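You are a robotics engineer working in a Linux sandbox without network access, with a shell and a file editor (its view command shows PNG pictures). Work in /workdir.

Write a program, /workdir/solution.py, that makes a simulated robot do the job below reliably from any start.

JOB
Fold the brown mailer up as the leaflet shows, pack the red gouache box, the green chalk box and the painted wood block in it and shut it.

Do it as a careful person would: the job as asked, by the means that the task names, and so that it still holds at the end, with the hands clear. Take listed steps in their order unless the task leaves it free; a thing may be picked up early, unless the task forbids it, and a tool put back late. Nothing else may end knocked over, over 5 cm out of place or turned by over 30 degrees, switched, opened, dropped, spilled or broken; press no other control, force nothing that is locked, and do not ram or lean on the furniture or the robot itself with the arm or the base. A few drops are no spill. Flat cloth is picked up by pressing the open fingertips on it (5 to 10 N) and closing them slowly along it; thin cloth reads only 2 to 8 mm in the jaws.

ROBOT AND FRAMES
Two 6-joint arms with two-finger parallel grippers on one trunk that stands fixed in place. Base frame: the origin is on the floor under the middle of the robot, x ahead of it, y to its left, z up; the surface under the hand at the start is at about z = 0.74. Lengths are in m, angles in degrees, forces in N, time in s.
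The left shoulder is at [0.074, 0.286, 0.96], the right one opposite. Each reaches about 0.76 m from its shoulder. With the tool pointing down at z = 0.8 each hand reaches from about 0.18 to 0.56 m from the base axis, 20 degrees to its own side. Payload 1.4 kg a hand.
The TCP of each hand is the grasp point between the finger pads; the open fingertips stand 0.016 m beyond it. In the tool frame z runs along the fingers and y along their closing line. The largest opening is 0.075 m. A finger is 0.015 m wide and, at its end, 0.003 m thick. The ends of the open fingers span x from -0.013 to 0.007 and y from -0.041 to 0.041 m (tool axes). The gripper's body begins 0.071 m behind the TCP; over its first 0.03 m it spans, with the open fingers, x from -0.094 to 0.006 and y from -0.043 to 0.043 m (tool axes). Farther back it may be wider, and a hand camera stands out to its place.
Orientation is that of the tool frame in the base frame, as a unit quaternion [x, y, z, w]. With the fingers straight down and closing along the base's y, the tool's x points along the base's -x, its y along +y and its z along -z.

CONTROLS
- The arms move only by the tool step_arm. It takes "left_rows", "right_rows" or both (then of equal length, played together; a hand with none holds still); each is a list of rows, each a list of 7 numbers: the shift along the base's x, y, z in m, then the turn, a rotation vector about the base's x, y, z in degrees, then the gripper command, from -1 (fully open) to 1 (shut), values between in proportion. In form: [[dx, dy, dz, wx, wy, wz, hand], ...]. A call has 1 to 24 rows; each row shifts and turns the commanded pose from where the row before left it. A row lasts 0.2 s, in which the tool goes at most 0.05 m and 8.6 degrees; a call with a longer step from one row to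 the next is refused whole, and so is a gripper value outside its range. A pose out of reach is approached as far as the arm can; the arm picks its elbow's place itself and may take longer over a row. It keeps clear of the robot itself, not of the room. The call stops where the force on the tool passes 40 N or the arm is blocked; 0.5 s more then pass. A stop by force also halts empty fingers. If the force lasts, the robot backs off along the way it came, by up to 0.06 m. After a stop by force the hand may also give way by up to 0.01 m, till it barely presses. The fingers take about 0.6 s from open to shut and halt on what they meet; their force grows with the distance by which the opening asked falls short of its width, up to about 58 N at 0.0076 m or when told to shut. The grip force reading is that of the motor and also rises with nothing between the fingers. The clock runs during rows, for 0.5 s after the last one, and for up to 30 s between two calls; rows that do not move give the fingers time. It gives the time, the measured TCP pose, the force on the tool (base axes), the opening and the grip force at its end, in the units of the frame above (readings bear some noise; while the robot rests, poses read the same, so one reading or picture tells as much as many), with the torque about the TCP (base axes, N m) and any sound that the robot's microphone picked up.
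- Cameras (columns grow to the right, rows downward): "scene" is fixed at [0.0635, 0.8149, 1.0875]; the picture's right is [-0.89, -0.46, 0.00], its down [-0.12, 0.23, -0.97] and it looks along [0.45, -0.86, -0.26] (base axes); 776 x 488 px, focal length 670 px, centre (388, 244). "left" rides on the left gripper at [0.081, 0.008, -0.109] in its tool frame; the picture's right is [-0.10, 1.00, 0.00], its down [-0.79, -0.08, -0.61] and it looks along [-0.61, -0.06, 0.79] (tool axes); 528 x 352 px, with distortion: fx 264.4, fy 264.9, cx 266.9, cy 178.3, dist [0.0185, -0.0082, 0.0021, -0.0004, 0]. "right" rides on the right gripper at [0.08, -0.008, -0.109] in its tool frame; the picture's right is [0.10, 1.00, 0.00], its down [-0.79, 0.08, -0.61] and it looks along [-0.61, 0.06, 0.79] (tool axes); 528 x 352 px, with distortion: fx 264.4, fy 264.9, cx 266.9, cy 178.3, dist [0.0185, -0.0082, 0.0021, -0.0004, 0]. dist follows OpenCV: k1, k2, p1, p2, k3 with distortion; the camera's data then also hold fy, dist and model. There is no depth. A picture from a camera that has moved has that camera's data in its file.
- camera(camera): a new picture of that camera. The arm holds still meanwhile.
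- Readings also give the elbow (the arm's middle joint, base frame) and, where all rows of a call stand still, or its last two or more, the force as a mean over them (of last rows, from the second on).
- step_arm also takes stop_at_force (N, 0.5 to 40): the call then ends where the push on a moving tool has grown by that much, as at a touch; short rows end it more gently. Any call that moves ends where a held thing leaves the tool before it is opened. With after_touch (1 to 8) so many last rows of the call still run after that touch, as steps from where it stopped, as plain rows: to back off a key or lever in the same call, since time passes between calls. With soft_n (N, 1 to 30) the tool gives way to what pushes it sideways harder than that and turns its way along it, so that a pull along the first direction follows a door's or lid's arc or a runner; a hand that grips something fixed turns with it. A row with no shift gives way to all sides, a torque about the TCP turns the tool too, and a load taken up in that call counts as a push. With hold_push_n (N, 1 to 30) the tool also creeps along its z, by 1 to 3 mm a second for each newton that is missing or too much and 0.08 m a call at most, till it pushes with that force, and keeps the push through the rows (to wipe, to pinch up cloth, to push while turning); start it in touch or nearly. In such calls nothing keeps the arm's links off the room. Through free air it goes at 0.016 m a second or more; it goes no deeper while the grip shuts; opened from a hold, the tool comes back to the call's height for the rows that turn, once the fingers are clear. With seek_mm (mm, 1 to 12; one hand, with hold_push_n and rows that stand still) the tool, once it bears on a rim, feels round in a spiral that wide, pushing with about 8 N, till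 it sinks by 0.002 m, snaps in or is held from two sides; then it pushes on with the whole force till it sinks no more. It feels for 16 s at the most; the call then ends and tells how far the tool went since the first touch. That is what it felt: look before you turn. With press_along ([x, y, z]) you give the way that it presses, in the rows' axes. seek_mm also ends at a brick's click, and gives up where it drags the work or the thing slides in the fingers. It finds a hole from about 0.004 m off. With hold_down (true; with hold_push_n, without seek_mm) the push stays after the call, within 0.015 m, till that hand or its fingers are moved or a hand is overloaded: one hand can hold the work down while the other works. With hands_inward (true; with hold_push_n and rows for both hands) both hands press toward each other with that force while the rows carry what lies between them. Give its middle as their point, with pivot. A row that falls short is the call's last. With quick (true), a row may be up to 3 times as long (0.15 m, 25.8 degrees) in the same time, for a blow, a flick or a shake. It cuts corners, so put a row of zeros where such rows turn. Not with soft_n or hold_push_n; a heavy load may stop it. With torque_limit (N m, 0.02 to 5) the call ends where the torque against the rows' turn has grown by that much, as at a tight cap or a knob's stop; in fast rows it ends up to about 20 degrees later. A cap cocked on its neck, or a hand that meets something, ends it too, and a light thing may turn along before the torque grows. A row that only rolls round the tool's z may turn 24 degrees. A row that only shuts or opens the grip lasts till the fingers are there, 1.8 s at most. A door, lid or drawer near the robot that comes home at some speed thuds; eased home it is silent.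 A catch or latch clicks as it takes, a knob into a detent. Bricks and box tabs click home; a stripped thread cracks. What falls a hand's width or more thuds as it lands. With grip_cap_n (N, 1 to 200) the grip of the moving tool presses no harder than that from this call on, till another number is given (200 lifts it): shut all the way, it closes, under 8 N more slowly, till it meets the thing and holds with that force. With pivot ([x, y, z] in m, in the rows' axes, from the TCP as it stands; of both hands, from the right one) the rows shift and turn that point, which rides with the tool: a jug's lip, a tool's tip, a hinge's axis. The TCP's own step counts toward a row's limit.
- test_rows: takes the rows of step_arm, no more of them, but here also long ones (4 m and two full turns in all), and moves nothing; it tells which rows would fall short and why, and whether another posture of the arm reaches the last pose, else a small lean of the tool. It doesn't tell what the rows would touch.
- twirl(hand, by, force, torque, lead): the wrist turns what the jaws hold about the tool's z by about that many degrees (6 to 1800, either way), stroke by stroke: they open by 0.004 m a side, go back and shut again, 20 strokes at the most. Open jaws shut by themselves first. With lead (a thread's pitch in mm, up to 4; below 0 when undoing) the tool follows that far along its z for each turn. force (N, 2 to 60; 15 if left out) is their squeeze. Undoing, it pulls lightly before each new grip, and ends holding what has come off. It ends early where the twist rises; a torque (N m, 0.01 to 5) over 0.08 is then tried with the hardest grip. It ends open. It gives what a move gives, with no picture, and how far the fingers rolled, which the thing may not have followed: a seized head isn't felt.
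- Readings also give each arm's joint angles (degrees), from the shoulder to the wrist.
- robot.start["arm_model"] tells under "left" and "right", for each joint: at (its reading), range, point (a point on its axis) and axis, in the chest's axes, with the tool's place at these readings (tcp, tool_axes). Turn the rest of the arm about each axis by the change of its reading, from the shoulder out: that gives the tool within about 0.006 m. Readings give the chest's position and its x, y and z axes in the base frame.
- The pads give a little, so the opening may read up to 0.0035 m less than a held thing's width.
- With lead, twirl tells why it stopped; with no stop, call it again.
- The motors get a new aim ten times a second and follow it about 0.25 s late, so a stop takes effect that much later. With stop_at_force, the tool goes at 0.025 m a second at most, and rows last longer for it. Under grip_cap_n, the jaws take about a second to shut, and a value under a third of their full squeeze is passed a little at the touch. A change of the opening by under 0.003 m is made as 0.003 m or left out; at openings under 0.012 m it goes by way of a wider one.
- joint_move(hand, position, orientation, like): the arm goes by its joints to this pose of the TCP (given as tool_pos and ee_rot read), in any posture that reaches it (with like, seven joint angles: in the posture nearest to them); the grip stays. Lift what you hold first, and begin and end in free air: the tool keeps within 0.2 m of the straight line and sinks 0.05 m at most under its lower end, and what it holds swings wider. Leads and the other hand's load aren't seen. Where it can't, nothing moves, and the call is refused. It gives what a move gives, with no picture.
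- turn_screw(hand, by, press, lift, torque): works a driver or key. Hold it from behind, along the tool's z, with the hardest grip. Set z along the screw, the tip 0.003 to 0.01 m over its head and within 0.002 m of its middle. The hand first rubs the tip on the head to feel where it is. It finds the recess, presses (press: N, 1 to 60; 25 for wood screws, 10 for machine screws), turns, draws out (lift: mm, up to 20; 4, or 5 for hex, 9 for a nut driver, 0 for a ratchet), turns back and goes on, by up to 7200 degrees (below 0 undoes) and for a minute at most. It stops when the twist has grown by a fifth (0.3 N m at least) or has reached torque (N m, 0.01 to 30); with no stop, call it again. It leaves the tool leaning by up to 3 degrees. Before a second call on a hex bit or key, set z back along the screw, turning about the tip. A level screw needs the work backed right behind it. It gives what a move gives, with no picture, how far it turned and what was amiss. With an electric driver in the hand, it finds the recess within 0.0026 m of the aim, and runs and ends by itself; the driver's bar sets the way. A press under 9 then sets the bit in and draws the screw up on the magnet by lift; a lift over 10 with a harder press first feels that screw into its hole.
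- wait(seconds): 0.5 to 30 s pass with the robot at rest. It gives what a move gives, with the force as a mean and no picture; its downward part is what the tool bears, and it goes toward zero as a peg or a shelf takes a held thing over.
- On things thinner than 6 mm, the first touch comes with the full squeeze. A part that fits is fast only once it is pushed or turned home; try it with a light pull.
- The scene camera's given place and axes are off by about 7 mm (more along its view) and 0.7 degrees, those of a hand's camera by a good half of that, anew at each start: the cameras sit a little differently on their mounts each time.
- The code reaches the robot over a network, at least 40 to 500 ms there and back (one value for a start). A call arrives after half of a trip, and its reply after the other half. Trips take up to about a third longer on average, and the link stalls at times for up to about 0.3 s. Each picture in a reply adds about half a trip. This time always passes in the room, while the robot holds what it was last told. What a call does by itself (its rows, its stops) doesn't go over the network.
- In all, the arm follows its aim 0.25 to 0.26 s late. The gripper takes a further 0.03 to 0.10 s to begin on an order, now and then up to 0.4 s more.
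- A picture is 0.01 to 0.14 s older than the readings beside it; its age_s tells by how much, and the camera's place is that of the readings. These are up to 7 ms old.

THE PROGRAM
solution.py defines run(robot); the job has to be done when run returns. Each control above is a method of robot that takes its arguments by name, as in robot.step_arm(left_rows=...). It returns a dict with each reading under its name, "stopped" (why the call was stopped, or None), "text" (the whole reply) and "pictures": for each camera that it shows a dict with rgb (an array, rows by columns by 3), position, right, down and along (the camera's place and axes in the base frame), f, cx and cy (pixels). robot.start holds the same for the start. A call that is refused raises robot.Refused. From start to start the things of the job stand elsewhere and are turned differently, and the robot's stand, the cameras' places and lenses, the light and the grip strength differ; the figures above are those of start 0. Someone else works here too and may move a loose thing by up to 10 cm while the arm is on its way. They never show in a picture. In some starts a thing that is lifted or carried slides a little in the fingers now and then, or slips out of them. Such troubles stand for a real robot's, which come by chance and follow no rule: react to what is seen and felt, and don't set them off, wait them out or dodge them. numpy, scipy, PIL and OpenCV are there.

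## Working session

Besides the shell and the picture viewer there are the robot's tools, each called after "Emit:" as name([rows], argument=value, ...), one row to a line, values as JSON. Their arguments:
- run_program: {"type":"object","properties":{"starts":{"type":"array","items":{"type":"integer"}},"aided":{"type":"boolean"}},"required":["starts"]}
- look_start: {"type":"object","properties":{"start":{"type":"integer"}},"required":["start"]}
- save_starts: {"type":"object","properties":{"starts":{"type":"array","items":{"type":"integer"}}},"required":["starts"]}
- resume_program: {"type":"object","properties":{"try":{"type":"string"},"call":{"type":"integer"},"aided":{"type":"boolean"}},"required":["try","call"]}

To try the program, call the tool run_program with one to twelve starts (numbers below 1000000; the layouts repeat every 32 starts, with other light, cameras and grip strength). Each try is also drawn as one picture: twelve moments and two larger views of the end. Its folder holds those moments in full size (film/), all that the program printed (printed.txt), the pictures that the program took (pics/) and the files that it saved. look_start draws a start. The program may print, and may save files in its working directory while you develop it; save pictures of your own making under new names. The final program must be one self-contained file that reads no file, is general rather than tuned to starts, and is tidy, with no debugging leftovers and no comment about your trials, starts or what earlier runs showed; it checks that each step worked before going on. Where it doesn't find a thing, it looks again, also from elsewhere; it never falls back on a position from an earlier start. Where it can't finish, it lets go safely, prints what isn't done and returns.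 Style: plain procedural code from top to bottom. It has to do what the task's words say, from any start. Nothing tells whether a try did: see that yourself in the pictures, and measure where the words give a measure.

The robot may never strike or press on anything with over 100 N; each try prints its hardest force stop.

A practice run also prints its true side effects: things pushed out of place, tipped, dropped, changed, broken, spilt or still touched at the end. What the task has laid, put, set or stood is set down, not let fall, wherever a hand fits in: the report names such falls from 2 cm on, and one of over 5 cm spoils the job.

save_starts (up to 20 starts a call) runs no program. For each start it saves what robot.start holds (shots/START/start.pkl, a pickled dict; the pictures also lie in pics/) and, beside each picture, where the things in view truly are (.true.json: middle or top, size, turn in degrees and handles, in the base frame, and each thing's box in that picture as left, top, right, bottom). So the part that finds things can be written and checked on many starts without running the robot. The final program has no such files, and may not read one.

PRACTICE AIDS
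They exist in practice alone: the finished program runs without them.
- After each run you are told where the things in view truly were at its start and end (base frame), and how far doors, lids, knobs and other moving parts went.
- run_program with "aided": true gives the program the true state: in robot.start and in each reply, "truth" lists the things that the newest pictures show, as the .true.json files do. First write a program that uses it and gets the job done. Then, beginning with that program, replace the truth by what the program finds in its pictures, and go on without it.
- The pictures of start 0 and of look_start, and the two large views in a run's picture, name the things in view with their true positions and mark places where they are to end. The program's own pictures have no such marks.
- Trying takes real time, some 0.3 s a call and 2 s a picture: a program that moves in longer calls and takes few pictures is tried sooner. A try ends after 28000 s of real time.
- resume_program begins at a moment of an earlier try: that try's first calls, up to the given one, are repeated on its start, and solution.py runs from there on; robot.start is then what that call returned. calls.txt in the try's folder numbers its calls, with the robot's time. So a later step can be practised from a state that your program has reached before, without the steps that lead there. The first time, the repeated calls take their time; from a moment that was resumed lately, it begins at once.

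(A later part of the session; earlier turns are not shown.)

```bash
cd /workdir; sed -n 481,931p steps.py
```

```text
        return key(hand, 0, out, up, 90 - slope, 20, gap=gap, push=(0, pull * cos(back), pull * sin(back)), **pace)

    move_both({hand: [key(hand, 0, 320, 90, 10)], -hand: [key(-hand, 0, 130, 100, 20)]})
    move(-hand, *hold(-hand, -20, -165, 38, force=20, over=80))
    lift_edge(hand, 0, 235.3, 63.7)
    move(-hand, *rise(-hand, 40), *hold(-hand, 0, 25, 55, force=18, over=70))
    move(hand, holding_tuck(0, 42, 70, 61, 0), holding_tuck(0, 42, 70, 4, 0, step=12), holding_tuck(0, 42, 10, pull=0, rows=6))
    shut(hand, 25)
    note('pinch', hand)
    need(pinching(hand, 1), 'the fingers missed the tuck')
    move(hand, *[holding_tuck(*shape) for shape in np.linspace((0, 42), (85, 72), 17)[1:]])
    note('up', hand)
    pause(2)
    move(hand, *[holding_tuck(*shape, pull=1) for shape in np.linspace((85, 72), (45, 52), 7)[1:]], holding_tuck(45, 52, 40, pull=0, rows=4), holding_tuck(45, 52, 40, 45, 0))
    note('let go', hand)


def fold_back_wall():
    hand = state['lid_hand']
    angle = state['folds'].get('back', 0) > 10 and look_at_walls()[1]
    if angle > 62:
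        return True
    state['folds'].update(back=81, tuck=8)
    if angle < 10:
        pull_lid_up(hand)
    else:
        move(-hand, *hold(-hand, 0, 25, 55, force=18, over=90))
    move(hand, key(hand, 10, 325, 150, 45), key(hand, 10, 310, 36, 60), key(hand, 10, 200, 24, 62), on_wall(hand, 35, 62, step=12))
    note('under', hand)
    overfold_wall(hand, 45, (62, 40))
    move(hand, key(hand, 10, 190, 60, 40), key(hand, 0, 280, 120, 30))
    move(-hand, key(-hand, 0, 25, CARD + 3, 55, rows=3), key(-hand, 0, 120, 70, 55))
    note('free', hand)


def over_lid(hand):
    """The way of the hand on the lid's side over the standing lid to the middle of the box."""
    return [key(hand, 0, 240, 270, 25, 35), key(hand, 0, 0, 275, 10, 38), key(hand, 0, -25, 200, 0, 30)]


def fold_front_wall():
    hand = -state['lid_hand']
    if state['folds']['front'] > 62 and look_at_walls()[0] > 62:
        return True
    state['folds']['front'] = 81
    move(hand, key(hand, 20, 240, 90, 40))
    move(-hand, *over_lid(-hand), key(-hand, -20, -20, 40, 0, 30), *hold(-hand, -20, 20, 0, 30, over=30))
    note('hold', -hand)
    move(hand, key(hand, 20, 150, 60, 45), key(hand, 20, 145, 25, 45), key(hand, 20, 140, 8, 45), on_wall(hand, 10, 45, 58, rows=2))
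    overfold_wall(hand, 25, (48, 48))
    move(hand, key(hand, 10, 130, 110, 30), key(hand, 0, 260, 130, 30))
    move(-hand, *rise(-hand, 30), key(-hand, -20, -20, 60, 0, 30), *over_lid(-hand)[::-1])
    note('free', hand)


def turn_box():
    """Takes the front wall and turns the box so that the lid is at the far side."""
    hand = state['lid_hand']
    if abs(wrap(state['box'][2] + 90)) < 45:
        check_box(['front', 'back'])
        return True
    grip = lambda up, gap, out=-58, **more: key(hand, -35, out, up, 0, 20, gap=gap, **more)
    move_both({hand: over_lid(hand), -hand: [key(-hand, 0, 330, 150, 20)]})
    move(hand, grip(110, 0, -20), grip(110, 70, -52), grip(42, 70, -52), grip(42, 10, -56, rows=5))
    shut(hand, 25)
    note('grip', hand)
    need(pinching(hand, 1), 'the fingers missed the front wall')
    first, aim = state['box'], state[hand]['aim']
    change = way_to_place()
    middle = np.r_[first[:2], 0]
    move(hand, *[dict(at=middle + np.r_[t * change[:2], 0] + rot_z(t * change[2]) @ (aim['at'] - middle), rot=rot_z(t * change[2]) @ aim['rot'])
                 for t in np.linspace(0, 1, 21)[1:]])
    state['box'] = first + change
    move(hand, dict(gap=40, rows=4), *rise(hand, 130))
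    note('turned', hand)


def on_ear(end, angle, wall, up, reach=38):
    """A point just outside the ear of the back wall (end 1) or of the front wall (end -1): ahead, out, up."""
    inward = reach * sin(angle) - 4 * cos(angle)
    return end * (56.5 + up * cos(wall) - inward * sin(wall)), 87.4 + reach * cos(angle) + 4 * sin(angle), 1.5 + up * sin(wall) + inward * cos(wall)


def sweep_back_ear(hand):
    """The push stays low, where it folds the ear sooner than its wall."""
    def sweeping(a):
        tip = on_ear(1, a, np.interp(a, [90, 168], [80, 60]), np.interp(a, [30, 80, 115, 150], [21, 28, 28, 23]), np.interp(a, [20, 60, 100, 140], [30, 23, 23, 35]))
        return key(hand, *tip, np.interp(a, [70, 130], [58, 46]), np.interp(a, [20, 120], [-6, 35]), np.interp(a, [60, 130], [0, 35]))

    move(hand, key(hand, 20, 220, 80, 50, 10), key(hand, 92, 190, 35, 58, 0), key(hand, 90, 120, 23, 58, -3, step=15))
    for part in np.split(np.linspace(0, 160, 24), 6):
        move(hand, *map(sweeping, part))
        note('sweep', hand)
    settle(hand)
    pause(3)
    note('dwelt', hand)
    move(hand, *map(sweeping, (145, 130, 110, 90)), key(hand, 5, 150, 55, 50, 25, 10))
    note('free', hand)


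def erect_back_wall(hand):
    """A fingertip behind the lid's wing brings the back wall up again."""
    on_wing = lambda angle, out=115, **more: key(hand, 60 + 120 * cos(angle), out, 120 * sin(angle), 58, 12, **more)
    move(hand, key(hand, 40, 230, 100, 50, 10), on_wing(40, 190), *map(on_wing, range(40, 93, 4)), dict(rows=3))
    move(hand, on_wing(68, step=8), on_wing(68, 200), aside(hand))
    state['folds']['back'] = 79
    note('erect', hand)


def pinch_front_ear(hand):
    """One finger sweeps the ear round, then both pinch it against the wall."""
    def far_finger(ahead, out, up, gap, pitch=0, spin=-90, **more):
        return key(hand, ahead, out, up, 49, pitch, spin, gap, finger=1, **more)

    sweeping = lambda a, *pose, **pace: far_finger(*on_ear(-1, a, 82, 24, np.interp(a, [30, 70], [41, 33])), *pose, **pace)
    move(hand, far_finger(0, 190, 70, 0, 0), far_finger(-65, 165, 35, 0, 5, -100), far_finger(-85, 150, 28, 0, 10, -112), far_finger(-85, 131, 26, 0, 15, -112, step=15),
         *[sweeping(a, 0, 20, -112) for a in np.linspace(0, 56, 8)])
    note('sweep', hand)
    move(hand, sweeping(56, 0))
    note('turn', hand)
    move(hand, sweeping(56, 60, rows=10))
    note('open', hand)
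    for part in np.split(np.linspace(62, 115, 9), 3):
        move(hand, *[sweeping(a, 60) for a in part])
        note('sweep', hand)
    move(hand, far_finger(-32, 60, 22, 40, rows=4), far_finger(-51, 56, 22, 10, rows=5), dict(rows=6))
    note('over', hand)
    move(hand, far_finger(-25, 70, 22, 50, rows=5), far_finger(-22, 100, 22, 54, rows=3), far_finger(-22, 150, 70, 54))
    note('free', hand)


def sweep_ears(hand):
    """The other hand holds the base down while this one folds the ears that still stand out."""
    folds, front, back = state['folds'], ('front ear', -hand), ('back ear', -hand)
    inside = lambda ahead, up, out=52, **more: key(-hand, ahead, out, up, 10, 30, -25, **more)
    move_both({-hand: [inside(-30, 105), *hold(-hand, 3, 52, 10, 30, -25, over=60)], hand: [key(hand, -20, 190, 120, 30, 20)]})
    note('hold', -hand)
    if folds['back'] < 73:
        erect_back_wall(hand)
    if folds.get(back, 0) <= EAR_FOLDED:
        folds[back] = 86
        sweep_back_ear(hand)
    if folds.get(front, 0) <= EAR_FOLDED:
        folds[front] = 86
        pinch_front_ear(hand)
    erect_back_wall(hand)
    move(-hand, inside(3, 10, rows=2), inside(0, 60), inside(-30, 105, 60), aside(-hand))


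def fold_ears(hand):
    ears = [('front ear', -hand), ('back ear', -hand)]
    if ears[1] in state['folds'] and min(check_box(['front', 'back', *ears])[2:]) > EAR_FOLDED:
        return True
    sweep_ears(hand)


def bearing(hand, ahead, top, gap, pitch=47, force=0, drag=0, out=87.4, share=1, lean=0, **more):
    """Fingers astride a side of the box; ahead, out and top are the place of the palm's edge."""
    return key(hand, *([ahead, out, top] - tool_axes(hand, lean, pitch) @ PALM * [1, hand, 1]), lean, pitch,
               gap=gap, push=(drag, 0, -force), contact=share * PALM, **more)


def hold_astride(hand, force):
    k = lambda up, **more: key(hand, 0, 84, up, 3, 30, gap=50, **more)
    return [key(hand, -25, 87, 105, 3, 32, gap=50), k(65), k(25), k(12, rows=2), k(CARD, step=3), k(CARD, push=(0, 0, -force), rows=3)]


def draw_ears_down(hand):
    """Stands both walls upright: the palm drags the front ear along, then the fingers draw the back ear down."""
    move(hand, dict(push=np.zeros(3), rows=2), bearing(hand, -61, 86, 34, 42), bearing(hand, -61, 82, 28, 53), bearing(hand, -61, 73, 28, 53, step=3),
         bearing(hand, -61, 73, 28, 53, 3, rows=2))
    move(hand, bearing(hand, -46, 70, 28, 53, 4, 1, step=4))
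    note('drag', hand)
    move(hand, bearing(hand, -46, 70, 0, 53, 4, rows=3), dict(rows=4), grip_cap_n=14)
    move(hand, bearing(hand, -46, 69, 0, 41, 16, share=0.6, rows=6), dict(rows=2))
    note('stroke', hand)


def astride(hand, outer, inner, ahead=0, pitch=32, **more):
    """outer, inner: the tips of the two fingers at a side wall, as out and up."""
    (out, up), (across, higher) = np.add(outer, inner) / 2, np.subtract(inner, outer)
    return key(hand, ahead, out, up, np.degrees(np.arctan2(higher, -across)), pitch, gap=np.hypot(across, higher), **more)


def scoop_side(hand):
    scooping = lambda angle: key(hand, -10, 90.7 + 108 * cos(angle), 1.5 + 108 * sin(angle), 48, 15 + angle / 6, gap=np.clip(angle - 35, 0, 52), finger=-1)
    move(hand, key(hand, -10, 275, 45, 48, 15), key(hand, -10, 270, 25, 48, 15, rows=4), key(hand, -10, 252, 8, 48, 15, rows=4), dict(scooping(3), step=12),
         *map(scooping, range(10, 86, 5)), astride(hand, (99, 58), (62, 102), rows=3))
    note('in', hand)


def gather_side(hand):
    """Takes up a side that has been rolled before and has sprung half open."""
    move(hand, astride(hand, (215, 90), (170, 140), -10, 25), astride(hand, (175, 25), (140, 90), -10, 25, step=15), astride(hand, (130, 40), (95, 105), -5, 28, step=8),
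         astride(hand, (99, 52), (60, 105), step=8))
    note('gather', hand)


def press_crest(hand):
    """The palm bears on the crest of the rolled side while the fingers knead it, till the tabs click into their slots."""
    crest = lambda top, gap, force=0, out=87, **more: bearing(hand, -40, top + relief, gap, 47, force, out=out, **more)
    relief = 0
    move(hand, astride(hand, (95, 36), (66, 36), 28, 47, rows=3), crest(82, 24, out=84, rows=3), crest(76, 24, 5, 84, rows=3), crest(75, 24, 12, 86, rows=2), grip_cap_n=50)
    # squeeze, then for each stroke: top, gap, force, out, lean, rows
    kneading = [(50, (75, 0, 14, 89, 0, 4)), (4, (74, 0, 14, 90, 0, 3), (72, 0, 28, 92, 0, 4), (72, 0, 28, 88, -7, 5)), (50, (72, 18, 28, 92, 0, 4)),
                (50, (72, 0, 24, 87, -3, 4)), (12, (72, 0, 28, 82, -8, 5)), (50, (72, 20, 24, 78, -7, 6))]
    for squeeze, *strokes in 2 * kneading:
        move(hand, *[crest(*shape, lean=lean, rows=rows) for *shape, lean, rows in strokes], dict(rows=2 if squeeze == 50 else 3), grip_cap_n=squeeze)
        note('crest', hand)
        if state['clicks'] or read_gap(hand) < 2 * CARD:
            return
        relief += max(0, reading(hand, 'contact_force')[2] - 29)


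def leave_side(hand):
    move(hand, dict(push=np.zeros(3), gap=max(26, state[hand]['aim']['gap']), rows=5), key(hand, 5, 87.3, 70, 0, 40, gap=32), key(hand, -25, 87.3, 105, 0, 35, gap=32), aside(hand))


def fold_side(hand):
    """First lifts the side's edge off the table, so that a finger can get under it. Then rolls the side over the ears and locks it."""
    outer, top, inner = [(name, -hand) for name in ('outer', 'top', 'inner')]
    clicked = state['folds'].get(top) == 90
    check_box([outer, inner] if inner in state['folds'] else ['front', 'back'])
    folds = state['folds']
    wall, rolled = folds.get(outer, 0), folds.get(inner, 0)
    if clicked and wall > 75:
        folds.update({outer: 90, inner: 90})
        return True
    if wall < 25 and folds.get(top):       # a wall that stays down is held by ears that stick out
        folds.update({top: 0, ('front ear', -hand): 60, ('back ear', -hand): 60})
        return sweep_ears(hand)
    flat = wall < 25 and 76 * sin(wall) + 70 * sin(wall + rolled) < 16
    move_both({-hand: hold_astride(-hand, 20 if flat else 15), hand: [key(hand, -15, 220, 120, 15, 20, gap=60)]})
    note('hold', -hand)
    if flat:
        folds.update({outer: 0, inner: 15})
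        lift_edge(hand, -8, 165, 72.5, 18, 76)
        leave_side(-hand)
        return False
    (gather_side if wall >= 25 else scoop_side)(hand)
    folds.update({outer: 50, top: 30, inner: 73})
    state['clicks'] = 0
    move(hand, astride(hand, (99, 52), (48, 86), 5, 35, rows=3))
    note('level', hand)
    if folds.get(('top', hand)) != 90:
        draw_ears_down(-hand)
    move(hand, astride(hand, (99, 48), (46, 62), 15, 40, rows=3), astride(hand, (98, 42), (50, 46), 26, 46, rows=3))
    note('rolled', hand)
    press_crest(hand)
    leave_side(hand)
    leave_side(-hand)
    note('left', 2)
    if state['clicks']:
        folds.update(dict.fromkeys([outer, top, inner, 'front', 'back', ('front ear', -hand), ('back ear', -hand)], 90))


def look_into_box(hand, item, floor):
    """Tells whether the item lies in the box, on the others or beside them."""
    move(hand, key(hand, -30, 60, 170, 15, 10, -80, OPEN))
    picture = take_picture(hand)
    score, pose = max((search_item(item, picture, state['box'], 55, level) for level in (floor, CARD)), key=lambda match: match[0])
    note('inbox', hand); state['boxed'](item, score, pose, picture)
    move(hand, aside(hand))
    return score > 0.55 and all(abs((pose - state['box'])[:2] @ rot_z(state['box'][2])[:2, :2]) < [65, 40])


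def pack(item, floor):
    """Lays the item in the middle of the box, on what lies there already."""
    check_box([], [(-70, 150, 170, 10, 15, -50)])
    if item in state['packed'] and any(look_into_box(hand, item, floor) for hand in HANDS):
        return True
    hand, pitch = pick_up(item)
    if pitch != PACKING_PITCH:
        put_aside(item, hand, pitch)
        return False
    state['packed'].add(item)
    carrying = lambda ahead, out, up, **pace: key(hand, ahead, out, up, 0, PACKING_PITCH, **pace)
    move(hand, dict(rot=carrying(0, 0, 0)['rot']), carrying(-25, 190, 35, step=25), carrying(-25, 165, 97), carrying(-25, 0, 97, step=25), carrying(0, 0, 92))
    note('carry', hand)
    if holding(hand, item):
        move(hand, carrying(0, 0, floor + 22, step=15), carrying(0, 0, floor + 5, step=3), dict(rows=2))
        note('down', hand)
    move(hand, dict(gap=ITEMS[item][1] + 24), dict(rows=2), key(hand, -5, 0, 100, 0, PACKING_PITCH, gap=OPEN))
    return look_into_box(hand, item, floor)


def on_lid(lid, tuck, reach, off):
    """Ahead and up of a point off the outside of the tuck (reach from its crease) or of the lid (reach below 0)."""
    slope = lid + tuck * (reach > 0)
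    return np.array([56.5 - 109.6 * sin(lid) - reach * sin(slope) + off * cos(slope), 70.7 + 109.6 * cos(lid) + reach * cos(slope) + off * sin(slope)])


def look_at_lid(*loose):
    return check_box(list(loose), [(-10, 230, 210, 15, 0, -85, OPEN), (-70, 230, 210, 15, 15, -50, OPEN)])


def fold_tuck(hand):
    """The other hand reaches over the flat wing and pinches the edge of the lid, while a fingertip sweeps the tuck round."""
    def sweeping(tuck, out=45, force=0):
        ahead, up = on_lid(0, tuck, reach, 7.5)
        return key(hand, ahead, out, up, 70, np.interp(tuck, [0, 70], [26, 10]), -90, push=(-force * cos(tuck), 0, -force * sin(tuck)), tilt=np.interp(tuck, [0, 140], [-45, 20]))

    if look_at_lid('tuck')[0] > 55:
        return True
    state['folds']['tuck'] = 70
    reach = state.get('tuck reach', 43)
    force = 160 / reach
    at_lid = lambda out, gap, **more: key(-hand, 55, out, 125 + (out - 68) / 3, 72, 3, -90, gap, **more)
    move(-hand, key(-hand, 20, 210, 150, 50, 15, -55, 60), at_lid(170, 66), at_lid(68, 66, step=20), at_lid(68, 10, rows=6))
    shut(-hand, 25)
    note('clamp', -hand)
    need(pinching(-hand, 1), 'the fingers missed the lid')
    move(hand, key(hand, 40, 190, 190, 55, 15, -50), sweeping(-30, 130), sweeping(-30), *[sweeping(a, force=np.interp(a, [0, 40], [0, force])) for a in np.linspace(-20, 125, 17)])
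    note('swept', hand)
    lag = trailing(hand)[2]
    state['tuck reach'] = np.clip(reach + 5 * np.sign(lag), 30, 53)       # a fingertip that ran ahead slipped off the edge, one that lags stuck near the crease
    move(hand, sweeping(125, force=force + np.clip((lag - 5) / 5, 0, 3)), dict(rows=5))
    note('dwelt', hand)
    move(hand, *map(sweeping, np.linspace(120, 45, 6)), sweeping(45, 130))
    move(-hand, at_lid(68, 50, rows=4), at_lid(170, 50))
    note('free', hand)


def at_wing(hand, angle, gap, reach=42, **more):
    """The nearer fingertip on the outside of the wing as it stands at this angle."""
    return key(hand, 55 - reach * sin(angle) + 3 * cos(angle), 79.7 + reach * cos(angle) + 2 * sin(angle), 112, 76, 3, -90, gap, finger=-1, **more)


def fold_wing(hand):
    """The other hand holds the front wall. One finger sweeps the wing round, then both pinch it against the lid."""
    wing = 'wing', -hand
    if wing in state['folds'] and look_at_lid(wing)[0] > 60:
        return True
    state['folds'][wing] = 95
    move(hand, key(hand, 20, 220, 160, 50, 15, -55))
    grip_front_wall(-hand)
    move(hand, at_wing(hand, -25, 0, 105), at_wing(hand, -50, 0, 55),
         *[at_wing(hand, a, np.interp(a, [45, 85, 125], [0, 66, 58])) for a in np.linspace(-35, 45, 9)])
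    note('sweep', hand)
    move(hand, *[at_wing(hand, a, np.interp(a, [45, 85, 125], [0, 66, 58])) for a in np.linspace(55, 125, 8)])
    note('sweep', hand)
    move(hand, at_wing(hand, 168, 13, 27, rows=7))
    shut(hand, 10)
    pause(1)
    note('pinch', hand)
    move(hand, at_wing(hand, 125, 58, rows=6), at_wing(hand, 85, 62, rows=4), key(hand, 20, 170, 130, 70, 8, -80, 60), key(hand, -20, 230, 150, 40, 15, -55))
    release_front_wall(-hand)
    note('left', 2)


def around_tuck(hand, lid, tuck, reach, above=0, squeeze=0, press=0, stiffen=0, **pace):
    """One fingertip on the lid and one on the tuck, this far from their crease. press pushes them on, stiffen pushes along the lid."""
    tilt = lid + tuck / 2 - 90
    outward = np.array([-sin(tilt), cos(tilt)])
    on_top, on_tuck = on_lid(lid, tuck, -reach, 1.5), on_lid(lid, tuck, reach, 1.5)
    ahead, up = (on_top + on_tuck) / 2 + (6 + above) * outward
    force = stiffen * np.array([sin(lid), -cos(lid)]) - press * outward
    return key(hand, ahead, 52, up, 70, 7, -90, min(np.linalg.norm(on_top - on_tuck) + above - squeeze, OPEN), push=(force[0], 0, force[1]), tilt=tilt, **pace)


def on_top_of_lid(hand, lid, tilt=8, gap=OPEN, force=0, **pace):
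    ahead, up = on_lid(lid, 0, -35, 1.5) + 6 * np.array([-sin(tilt), cos(tilt)])
    return key(hand, ahead, 52, up, 70, 7, -90, gap, finger=1, push=(-force * cos(lid), 0, -force * sin(lid)), tilt=tilt, **pace)


def lid_in_grip(hand, lid):
    """The lid's angle, as told by the place and the opening of the fingers around the tuck's crease."""
    ahead, _, up = (read_tip(hand)[0] - place(hand, 56.5, 0, 70.7)) @ rot_z(wrap(state['box'][2], 90))
    tilt, beyond = lid + TUCK_STOP / 2 - 90, read_gap(hand) / 2 * np.tan(np.radians(TUCK_STOP / 2)) - 8.7
    return np.degrees(np.arctan2(beyond * sin(tilt) - ahead, up + beyond * cos(tilt)))


def lead_tuck_in(hand, first):
    """Pinches the tuck against the wings and lowers the lid till the tuck's edge is behind the front wall. If it lands on the wall, takes it anew."""
    around = lambda *shape, **pace: around_tuck(hand, *shape, **pace)
    move(hand, key(hand, 40 - first, 170, 220, 55, 15, -50, 60), around(first, 72, 42, 45))
    for harder in (0, 1, 2):
        start, caught = np.array([first + 2, 72, 42, 0, 0, 0, 0]), np.array([first / 2 + 24, TUCK_STOP, 40, 0, 5 + 3 * harder, 1.7, 2.5 + harder])
        over_wall = caught + [22 - first / 2, 0, -5, 0, 0, 0, -1.2]
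        move(hand, around(first, 72, 42, 8, step=12), around(*start, rows=2),
             *[around(*shape) for shape in start + np.minimum(np.outer(np.linspace(0.1, 1, 10), [1, 1, 1, 1, 1, 2, 2]), 1) * (caught - start)], grip_cap_n=10)
        note('V', hand)
        move(hand, *[around(*shape) for shape in np.linspace(caught, over_wall, 8)[1:]], grip_cap_n=10)
        note('L46', hand)
        move(hand, *[around(lid, *over_wall[1:]) for lid in range(48, 71, 2)], grip_cap_n=10)
        note('L70 %.0f' % lid_in_grip(hand, 70), hand)
        if lid_in_grip(hand, 70) > 64:
            return
        first = 28
        move(hand, around(40, *over_wall[1:5], rows=6), around(first, 80, 40, 8, rows=6))
    raise Trouble('the tuck did not pass the front wall')


def shut_lid(hand):
    lid = look_at_lid('lid', 'tuck')[0]
    if lid > 78:
        return True
    on_top = lambda *pose, **more: on_top_of_lid(hand, *pose, **more)
    if lid < 42:
        state['folds'].update(lid=30, tuck=65)
        lead_tuck_in(hand, max(lid, 0))
        move(hand, on_top(71, 24, 41, 4, rows=3), on_top(73, 8, 52, 4.5, rows=4), on_top(76, 6, 64, 4.5, rows=3), grip_cap_n=10)
        note('open', hand)
    else:
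        move(hand, key(hand, -30, 170, 190, 50, 15, -50, OPEN), on_top(lid - 15), on_top(76, force=3, step=6))
    state['folds'].update(lid=90, tuck=90)
    move(hand, *[on_top(lid, force=5) for lid in range(78, 91, 3)], on_top(91, force=9, rows=3))
    note('down', hand)
    pause(8)
    move(hand, on_top(90, rows=3), on_top(84, rows=4), on_top(70, rows=3), key(hand, -30, 170, 130, 50, 15, -50))
    note('free', hand)


def jobs():
    floors = CARD + np.cumsum([0] + [height for _, _, height, _ in ITEMS.values()])
    return [('finding the mailer', survey), ('making room on the table', clear_work_area), ('turning the blank', turn_blank),
            ("lifting the front wall's edge", start_front_wall), ('folding the back wall', fold_back_wall), ('folding the front wall', fold_front_wall),
            ('turning the box', turn_box),
            *[('folding the %s ears' % HANDS[hand], fold_ears, hand) for hand in HANDS],
            *[('locking the %s side' % HANDS[hand], fold_side, hand) for hand in HANDS],
            *[('packing the ' + item, pack, item, floor) for item, floor in zip(ITEMS, floors)],
            ('folding the tuck', fold_tuck, 1),
            *[('folding the %s wing' % HANDS[hand], fold_wing, hand) for hand in HANDS],
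            ('shutting the lid', shut_lid, -1)]


def persist(step, *arguments):
    """A step looks first, does what is still missing and tells whether it found its work done. If it keeps failing, an item may have got in its way."""
    for attempt in range(10):
        try:
            if attempt == 5 and 'work area' in state and not state['packed']:
                withdraw()
                clear_work_area(30)
            if step(*arguments):
                return True
        except (Trouble, state['robot'].Refused) as trouble:
            print('Trying again:', trouble)
            withdraw()
    return False


def run(robot):
    state.update(robot=robot, reply=robot.start)
    for hand in HANDS:
        start_arm(hand)
    left = jobs()
    while left and persist(*left[0][1:]):
        print('Done:', left.pop(0)[0])
    withdraw()
    if left:
        print('Not done:', ', '.join(what for what, *_ in left))
```

```bash
cd /workdir; cat devrun.py; cat drys dry.py build.py head.txt summ; grep -n "def \|^class" sim.py
```

```text
"""dev wrapper for the real simulator (and the stand-in)"""
import os,time,pickle,traceback,numpy as np
np.set_printoptions(precision=1,suppress=True,linewidth=200)
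import steps
from steps import *
SH={'front wall':'F','back wall':'B','lid':'Lid','tuck flap':'T','left ':'l','right ':'r','front ear':'fe','back ear':'be','outer wall':'O','wall top':'t','inner wall':'I','lid wing':'W'}
def short(n):
    n=n[13:]
    for a,b in SH.items():
        if n==a or (a not in('lid',) and a in n): n=n.replace(a,b)
    return n
def truth(): return state['reply'].get('truth') or []
def true_of(name):
    for t in truth():
        if t['name']==name: return np.array([t['centre'][0]*1000,t['centre'][1]*1000,t['yaw']])
def box_truth(): return true_of('brown mailer')
def true_folds():
    o={}
    for t in truth():
        n=t['name'][13:]
        if 'now' in t and t['name'].startswith('brown mailer '):
            s=1 if n.startswith('right') else -1 if n.startswith('left') else 0; n=n.split(' ',1)[1] if s else n
            n={'front wall':'front','back wall':'back','tuck flap':'tuck','outer wall':'outer','wall top':'top','inner wall':'inner','lid wing':'wing'}.get(n,n); o[(n,s) if s else n]=t['now']
    return o
LAST={}; SHOW=[0]; EXACT=[]
def note(tag,hand=None):
    o='%3d %3.0f %-6s'%(state['robot'].ncalls,state['reply']['time'],tag); Rb=rot_z(wrap(state['box'][2],90)) if 'box' in state else np.eye(3); I=lambda v:'('+','.join('%d'%round(x) for x in v)+')'
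    for h in ([hand] if hand in(1,-1) else list(HANDS) if hand==2 else []):
        p,R=read_tip(h); a=state[h]['aim']; m=np.array([1,h,1])
        o+=' %s e%s w%.0f F%s g%.0f'%(HANDS[h][0],I((p-a['at'])@Rb*m),np.linalg.norm(turn_vector(R@a['rot'].T)),I(reading(h,'contact_force')@Rb*m),read_gap(h))
    for t in truth():
        if 'now' in t and abs(t['now']-LAST.get(t['name'],0))>1.5: o+=' %s=%d'%(short(t['name']),round(t['now'])); LAST[t['name']]=t['now']
    if EXACT and tag=='crest': T=true_folds(); o+=' |'+' '.join('%.1f'%T[n,-hand] if (n,-hand) in T else '-' for n in('outer','top','inner'))+'|'
    b=box_truth()
    if b is not None and 'box' in state:
        d=b-state['box']; d[2]=wrap(d[2])
        if np.abs(d-LAST.get('box',0)).max()>1: o+=' box'+I(d); LAST['box']=d
    for t in truth():
        if t['name']=='brown mailer' and t.get('tilt'): o+=' tilt%d'%t['tilt']
    if state.get('margin',99)<6: o+=' margin%d'%state['margin']
    state['margin']=99; r=state['robot']
    o+=' '.join(getattr(r,'heard',[])); r.heard=[]
    if type(r).__name__=='Sim':
        if getattr(r,'clear',999)<45: o+=' CLEAR%d'%r.clear
        r.clear=999; t=r.touch; r.touch={}; g={}
        for (a,b),f in t.items():
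            if f>.3 and (hand not in(1,-1) or a.startswith(HANDS[hand]) or 'finger' not in a or b not in('base',)):
                k=a[0]+a.split()[-1].replace('finger','f').split('.')[0]+'|'+(short(' '*13+b) if 'finger' not in b else b); g[k]=max(g.get(k,0),f)
        o+='  {'+' '.join('%s %.0f'%x for x in g.items() if x[1]>SHOW[0])+'}'
        o+=' <'+' '.join('%s|%s %.0f'%(short(' '*13+a),short(' '*13+b),f) for (a,b),f in getattr(r,'cards',{}).items() if f>max(1,SHOW[0]))+'>'; r.cards={(0,0):0}
    print(o,flush=True)
import motion
steps.note=motion.note=note
class Proxy:
    def __init__(s,r,n): s.r=r; s.ncalls=n; s.heard=[]; s.Refused=r.Refused; s.start=r.start
    def call(s,name,**kw):
        assert time.time()-T0[0]<LIMIT[0],'out of real time'
        o=getattr(s.r,name)(**kw); s.ncalls+=1
        if name=='camera': SEEN.append(o.get('truth') or [])
        s.heard+=[' ['+l[:70]+']' for l in o['text'].split('\n') if any(w in l.lower() for w in('sound','hear','microphone','click','thud','snap'))]; return o
    def step_arm(s,**k): return s.call('step_arm',**k)
    def camera(s,**k): return s.call('camera',**k)
    def test_rows(s,**k): return s.call('test_rows',**k)
    def wait(s,**k): return s.call('wait',**k)
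    def joint_move(s,**k): return s.call('joint_move',**k)
def begin(robot,resume=None):
    state.clear(); LAST.clear(); hooks()
    if resume:
        n,st=pickle.load(open('/workdir/runs/%s/%s.pkl'%resume,'rb')); state.update(st,robot=Proxy(robot,n))
        for h in HANDS: state[h]['aim'].setdefault('contact',np.zeros(3)); state[h]['command']=(*state[h]['command'][:2],state[h]['aim']['gap'])
        if 'truth' in robot.start: state['reply']['truth']=robot.start['truth']
    else:
        state.update(robot=robot if type(robot).__name__=='Sim' else Proxy(robot,0),reply=robot.start)
        for h in HANDS:
            if robot.start['pictures']: start_arm(h)
            else: state[h]=dict(offsets=np.zeros(6),shift=np.zeros(3)); start_from_readings(h)
def keep(): return {k:(dict(v,pictures={}) if k=='reply' else v) for k,v in state.items() if k not in('robot','dev') and not callable(v)}
def mark(name):
    pickle.dump((state['robot'].ncalls,keep()),open(name+'.pkl','wb')); print('MARK',name,'call',state['robot'].ncalls,'real %.0f'%(time.time()-T0[0]))
T0=[0]; LIMIT=[9000]
def guarded(robot,f,resume=None):
    T0[0]=time.time(); begin(robot,resume)
    try: f()
    except Exception: print(traceback.format_exc()[-900:]); mark('failed')
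    finally: print('\n'*3000)
def snap(hand=None):
    return state['robot'].camera(camera=HANDS.get(hand,'scene'))
# stand-in
def local(s,exact=True):
    begin(s)
    if exact:
        for h in HANDS: state[h]['offsets']=s.off[HANDS[h]].copy(); start_from_readings(h)
        state['box']=box_truth()
def save(name):
    s=state['robot']; pickle.dump((s.snapshot(),s.vis,keep()),open('/workdir/states/'+name,'wb'))
def load(name):
    from sim import Sim
    snap,vis,st=pickle.load(open('/workdir/states/'+name,'rb')); s=Sim.__new__(Sim); s.__dict__.update(snap); s.vis=vis; s.film=[]; s.hook=None; s.filmdt=None
    state.clear(); state.update(st,robot=s); hooks(); return s
FAR=[(.33,-.45,0),(.5,-.45,0),(.45,.52,0)]
def look(loose,name=None,**kw):
    pics=look_at_box(loose,**kw); T=true_folds(); note('look')
    print('      agree',state['agree'],' '.join('%s %.0f/%s'%(k if isinstance(k,str) else k[0]+'%+d'%k[1],state['folds'][k],'%.0f'%T[k] if k in T else '?') for k in loose))
    if name: pickle.dump((pics,T,box_truth(),{k:v for k,v in state.items() if k not in('robot','dev')}),open(name+'.pics','wb'))
def known():
    state['folds'].update(true_folds())
def preset(folds,box=(.4,0,-90),**kw):
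    """stand-in with creases already set: name -> (largest angle, angle now)"""
    from sim import Sim
    import mujoco
    s=Sim(15,mailer=box,items=kw.pop('items',FAR),render=kw.pop('render',False),**kw)
    for h in HANDS: pass
    local(s); move_both({h:[key(h,-40,230,150,20,20)] for h in HANDS})
    for n,(mx,now) in folds.items():
        for c in [c for c in s.cr if c==n or c.split(' ',1)[-1]==n]:
            i=s.cr.index(c); s.amax[i]=np.radians(mx); s.d.qpos[s.ca[i]]=np.radians(now); s.rest[i]=max(np.radians(now*.84),.57*np.radians(mx)-.15); s.anchor[i]=np.radians(now)+.02
    mujoco.mj_forward(s.m,s.d); pause(.5); state['box']=box_truth(); state['folds']=true_folds(); note('preset'); return s
WALLS={'front wall':(160,89),'back wall':(162,90),'tuck flap':(70,10)}
EARS=dict(WALLS,**{'front ear':(160,85),'back ear':(145,82)})
def full(tag='full',cams=(None,1,-1)):
    T={}
    for c in cams:
        for t in snap(c).get('truth') or []: T[t['name']]=t
    state['reply']['truth']=list(T.values()); LAST.clear(); note(tag)
TRAY=dict(WALLS,**{'front wall':(142,90),'back wall':(142,90),'front ear':(160,90),'back ear':(145,90),'outer wall':(92,90),'wall top':(90,90),'inner wall':(125,90)})
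STACK=[(.405,0,0,.0032),(.405,0,0,.0204),(.405,0,0,.0366)]

SEEN=[]; OVERRIDE=[]; SCENE=[]
def merge(n):
    T={t['name']:t for t in truth()}
    for L in SEEN[-n:]: T.update({t['name']:t for t in L})
    if T: state['reply']['truth']=list(T.values())
def nm(k): return k if isinstance(k,str) else k[0]+'%+d'%k[1]
def dump(tag,*data):
    if type(state['robot']).__name__!='Sim': pickle.dump((*data,{k:v for k,v in keep().items() if k not in('table','work area','reply')}),open('%s%03d.pics'%(tag,state['robot'].ncalls),'wb'))
def half(p): return dict(p,rgb=cv2.imencode('.jpg',np.uint8(p['rgb'].round()),[1,98,cv2.IMWRITE_JPEG_SAMPLING_FACTOR,cv2.IMWRITE_JPEG_SAMPLING_FACTOR_444])[1],warmth=0,blueness=0)
def whole_pic(p):
    rgb=np.float32(cv2.imdecode(p['rgb'],1)); c=state[p['hand']]['table_colour']; S=rgb.sum(2)+20
    return dict(p,rgb=rgb,warmth=((rgb[...,0]-rgb[...,1])/S-c[0])/.105,blueness=((rgb[...,2]-rgb[...,1])/S-c[1])/.105)
def looked(pics,loose,pose,folds,agree,n):
    merge(len(pics)); T=true_folds(); B=box_truth(); dump('look',list(map(half,pics)),loose,T,B); bad=''
    txt=' '.join('%s %.0f/%s'%(nm(k),folds[k],'%.0f'%T[k] if k in T else '?') for k in loose)
    if B is not None:
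        d=pose-B; d[2]=wrap(d[2]); txt+=' err%s'%d
        if np.hypot(*d[:2])>18 or abs(d[2])>5: bad=' WRONG POSE'; pose=B.copy() if OVERRIDE else pose
    for k in loose:
        if k in T and abs(T[k]-folds[k])>15: bad+=' WRONG '+nm(k); folds[k]=T[k] if OVERRIDE else folds[k]
    if SCENE and type(state['robot']).__name__!='Sim': snap(); merge(1)
    state['box']=pose; note('look'); print('         agree %d/%d'%(agree,n),txt,bad,flush=True); return pose,folds
def item_err(item,pose):
    t=true_of(item)
    if t is None: return '?'
    d=pose-t; d[2]=wrap(d[2],180); return str(d)
def hovered(item,score,pic,grip): merge(1); dump('item',half(pic),item,true_of(item)); print('         %s score %.2f at %s err %s grip %s'%(item[:5],score,state['items'][item],item_err(item,state['items'][item]),np.array(grip)))
def packed(item,score,pose,pic):
    merge(1); dump('in',half(pic),item,true_of(item)); t=true_of(item); B=box_truth()
    print('         %s score %.2f err %s'%(item[:5],score,item_err(item,pose)),'' if t is None or B is None else 'from box %s'%np.r_[(t-B)[:2],wrap(t[2]-B[2]-90,180)],[(round(x['centre'][2]*1000-740),x.get('tilt',0)) for x in truth() if x['name']==item])
def surveyed():
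    merge(4); print('         edge',state['edge'],'far',state['far'],'lid hand',state['lid_hand'],'box',state['box'],*['%s %.2f %s'%(i[:3],s,item_err(i,p)) for i,(s,p) in state['found'].items()])
    m=np.dstack([state['table']*120,state['table']*120+state['work area']*100,state['work area']*100]).astype('u1')
    for p in state['items'].values(): m[distance_to(p)<25]=255
    cv2.imwrite('map.png',m[::-1,::-1])
def hooks(): state.update(looked=looked,hovered=hovered,boxed=packed,surveyed=surveyed)
TAGS='survey cleared turn edge back front box ears+1 ears-1 side+1 side-1 red gre pai tuck wing+1 wing-1 shut'.split()
def whole(first=None,last=None,tries=None):
    for name,(what,*job) in list(zip(TAGS,jobs()))[TAGS.index(first) if first else 0:TAGS.index(last)+1 if last else None]:
        print('==',name); EXACT[:]=[1]*name.startswith('side'); SCENE[:]=[1]*(name[:4] in('tuck','wing','shut')); need(persist(*job),what); mark(name)
    if not last: withdraw(); full('end')
def which(robot,cands):
    """the (run, mark) whose reply is the one that this resumed run starts with"""
    for c in cands:
        n,st=pickle.load(open('/workdir/runs/%s/%s.pkl'%c[:2],'rb'))
        if np.allclose(st['reply']['left_tool_pos'],robot.start['left_tool_pos'],atol=6e-4) and abs(st['reply']['time']-robot.start['time'])<1: return c
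    raise SystemExit('no mark fits')
def resumed(robot,cands,tries=1):
    c=which(robot,cands); print('began',time.strftime('%X'),c); guarded(robot,lambda:whole(*c[2:],tries=tries),c[:2])
#!/bin/bash
# drys N N N ...  (two at a time)
printf '%s\n' "$@" | xargs -P2 -I{} sh -c 'python3 dry.py {} > /tmp/d{}.txt 2>&1'
for n in "$@"; do echo "--- $n: $(grep MARK /tmp/d$n.txt | tail -1)"; grep -E "Trying|Trouble|WRONG|Error|STOP|centred|platform|leaflet| end " /tmp/d$n.txt | cut -c1-150; done
"""run solution.py on the stand-in through the same wrapper"""
import sys,os,runpy; sys.path.insert(0,'/workdir')
from sim import Sim
n=int(sys.argv[1]); d='/tmp/dry%d'%n
os.makedirs(d,exist_ok=True); os.chdir(d)
import devrun
s=Sim(n,err=1,seed=n); s.cards={(0,0):0}; devrun.SHOW[0]=4
mark=devrun.mark
def both(name): mark(name); devrun.save('d%d_%s'%(n,name))
devrun.mark=both
runpy.run_path('/workdir/solution.py')['run'](s)
"""motion.py + vision.py + steps.py -> final.py (no dev hooks)"""
import re,ast
parts=[open(n+'.py').read() for n in('motion','vision','steps')]
s='\n\n'.join(parts)
s=re.sub(r'^(import|from) .*\n','',s,flags=re.M)
s=s.replace("def note(tag, hand=None): pass\n\n\n","")
s=re.sub(r"^ *(note\(|state\['(surveyed|margin|found)'\]|pose, folds = state\['looked'\]).*\n",'',s,flags=re.M)
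head=open('head.txt').read()
s=head+'\n'+s.lstrip('\n')
s=re.sub(r'\n{4,}','\n\n\n',s); s=re.sub(r'\n\n\n([A-Z_]+ = )',r'\n\n\n\1',s)
ast.parse(s); assert not re.search(r"note\(|hovered|boxed|looked'|open\(",s)
open('final.py','w').write(s); print(len(s.split('\n')),'lines, longest',max(map(len,s.split('\n'))))
"""Folds the mailer as its leaflet shows, packs the three items in it and shuts it.

Lengths are in mm, angles in degrees and forces in N. The file has three parts: moving the soft arms,
finding the mailer and the items in the hand cameras' pictures, and the steps of the job.
"""
import itertools
import re

import cv2
import numpy as np
from scipy.ndimage import map_coordinates
from scipy.optimize import least_squares
from scipy.spatial.transform import Rotation
#!/bin/bash
# summ run : one line per start + troubles
for d in runs/$1_start*; do echo "${d#runs/}: $(grep MARK $d/printed.txt | tail -1 | cut -c1-40) looks/job: $(grep -v '^$' $d/printed.txt | awk '/^== /{if(j)printf "%s=%d ",j,n; j=$2;n=0} / (look|seen) /{n++} END{printf "%s=%d",j,n}')"; grep -E "Trying|Trouble|WRONG|Error" $d/printed.txt | sed 's/^ */      /' | cut -c1-${W:-130}; done
8:def mirror(P): return [(-u,v) for u,v in P[::-1]]
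9:def rect(u0,u1,v0,v1): return [(u0,v0),(u1,v0),(u1,v1),(u0,v1)]
26:def fpiece(levels,s):
29:def box(c,h): return np.array([(c[0]+a*h[0],c[1]+b*h[1],c[2]+d*h[2]) for a in(-1,1) for b in(-1,1) for d in(-1,1)],float)
30:def cyl(a,b,r,n=8):
33:def faces(V):
42:class Refused(Exception): pass
43:class Sim:
45:    def __init__(s,start=15,mailer=None,err=0,seed=0,mu=1.0,kc=.48,keep=0.6,edge=None,items=None,aided=True,render=True,fric=1.0):
52:        def geom(body,V,col,fr=0.5,mass=None,ct=1,ca=1,pr=0,name=''):
78:        def panel(n):
104:    def ang(s): return dict(zip(s.cr,np.degrees(s.d.qpos[s.ca])))
105:    def run(s,T,target=None):
144:    def record(s,dt): s.film=[]; s.filmdt=dt; s.film0=s.t
145:    def q(s,h): return np.degrees(s.d.qpos[s.qa[h]])-s.off[h]
146:    def gap(s,h): return max(0,sum(s.d.qpos[a] for a,_ in s.fa[h]))
147:    def truth(s):
152:    def reply(s,stopped=None,note=''):
160:    def step_arm(s,left_rows=None,right_rows=None,grip_cap_n=None,stop_at_force=None):
177:    def joint_move(s,**k): return s.wait(.5)
178:    def wait(s,seconds): s.run(seconds); return s.reply()
179:    def camera(s,camera):
183:    def picture(s,c):
194:    def draw(s,p,A,f,c,size,xs=None,skip=(),outline=False):
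220:    def view(s,az=200,el=30,dist=.6,at=None,size=(400,320),xs=None):
223:    def sheet(s,name='v/f.png',n=12,cols=4,t0=None,t1=None,**kw):
228:    def touched(s,least=.05):
230:    def snapshot(s): return copy.deepcopy({k:v for k,v in s.__dict__.items() if k not in('vis','film','hook')})
231:    def restore(s,snap): s.__dict__.update(copy.deepcopy(snap))
```

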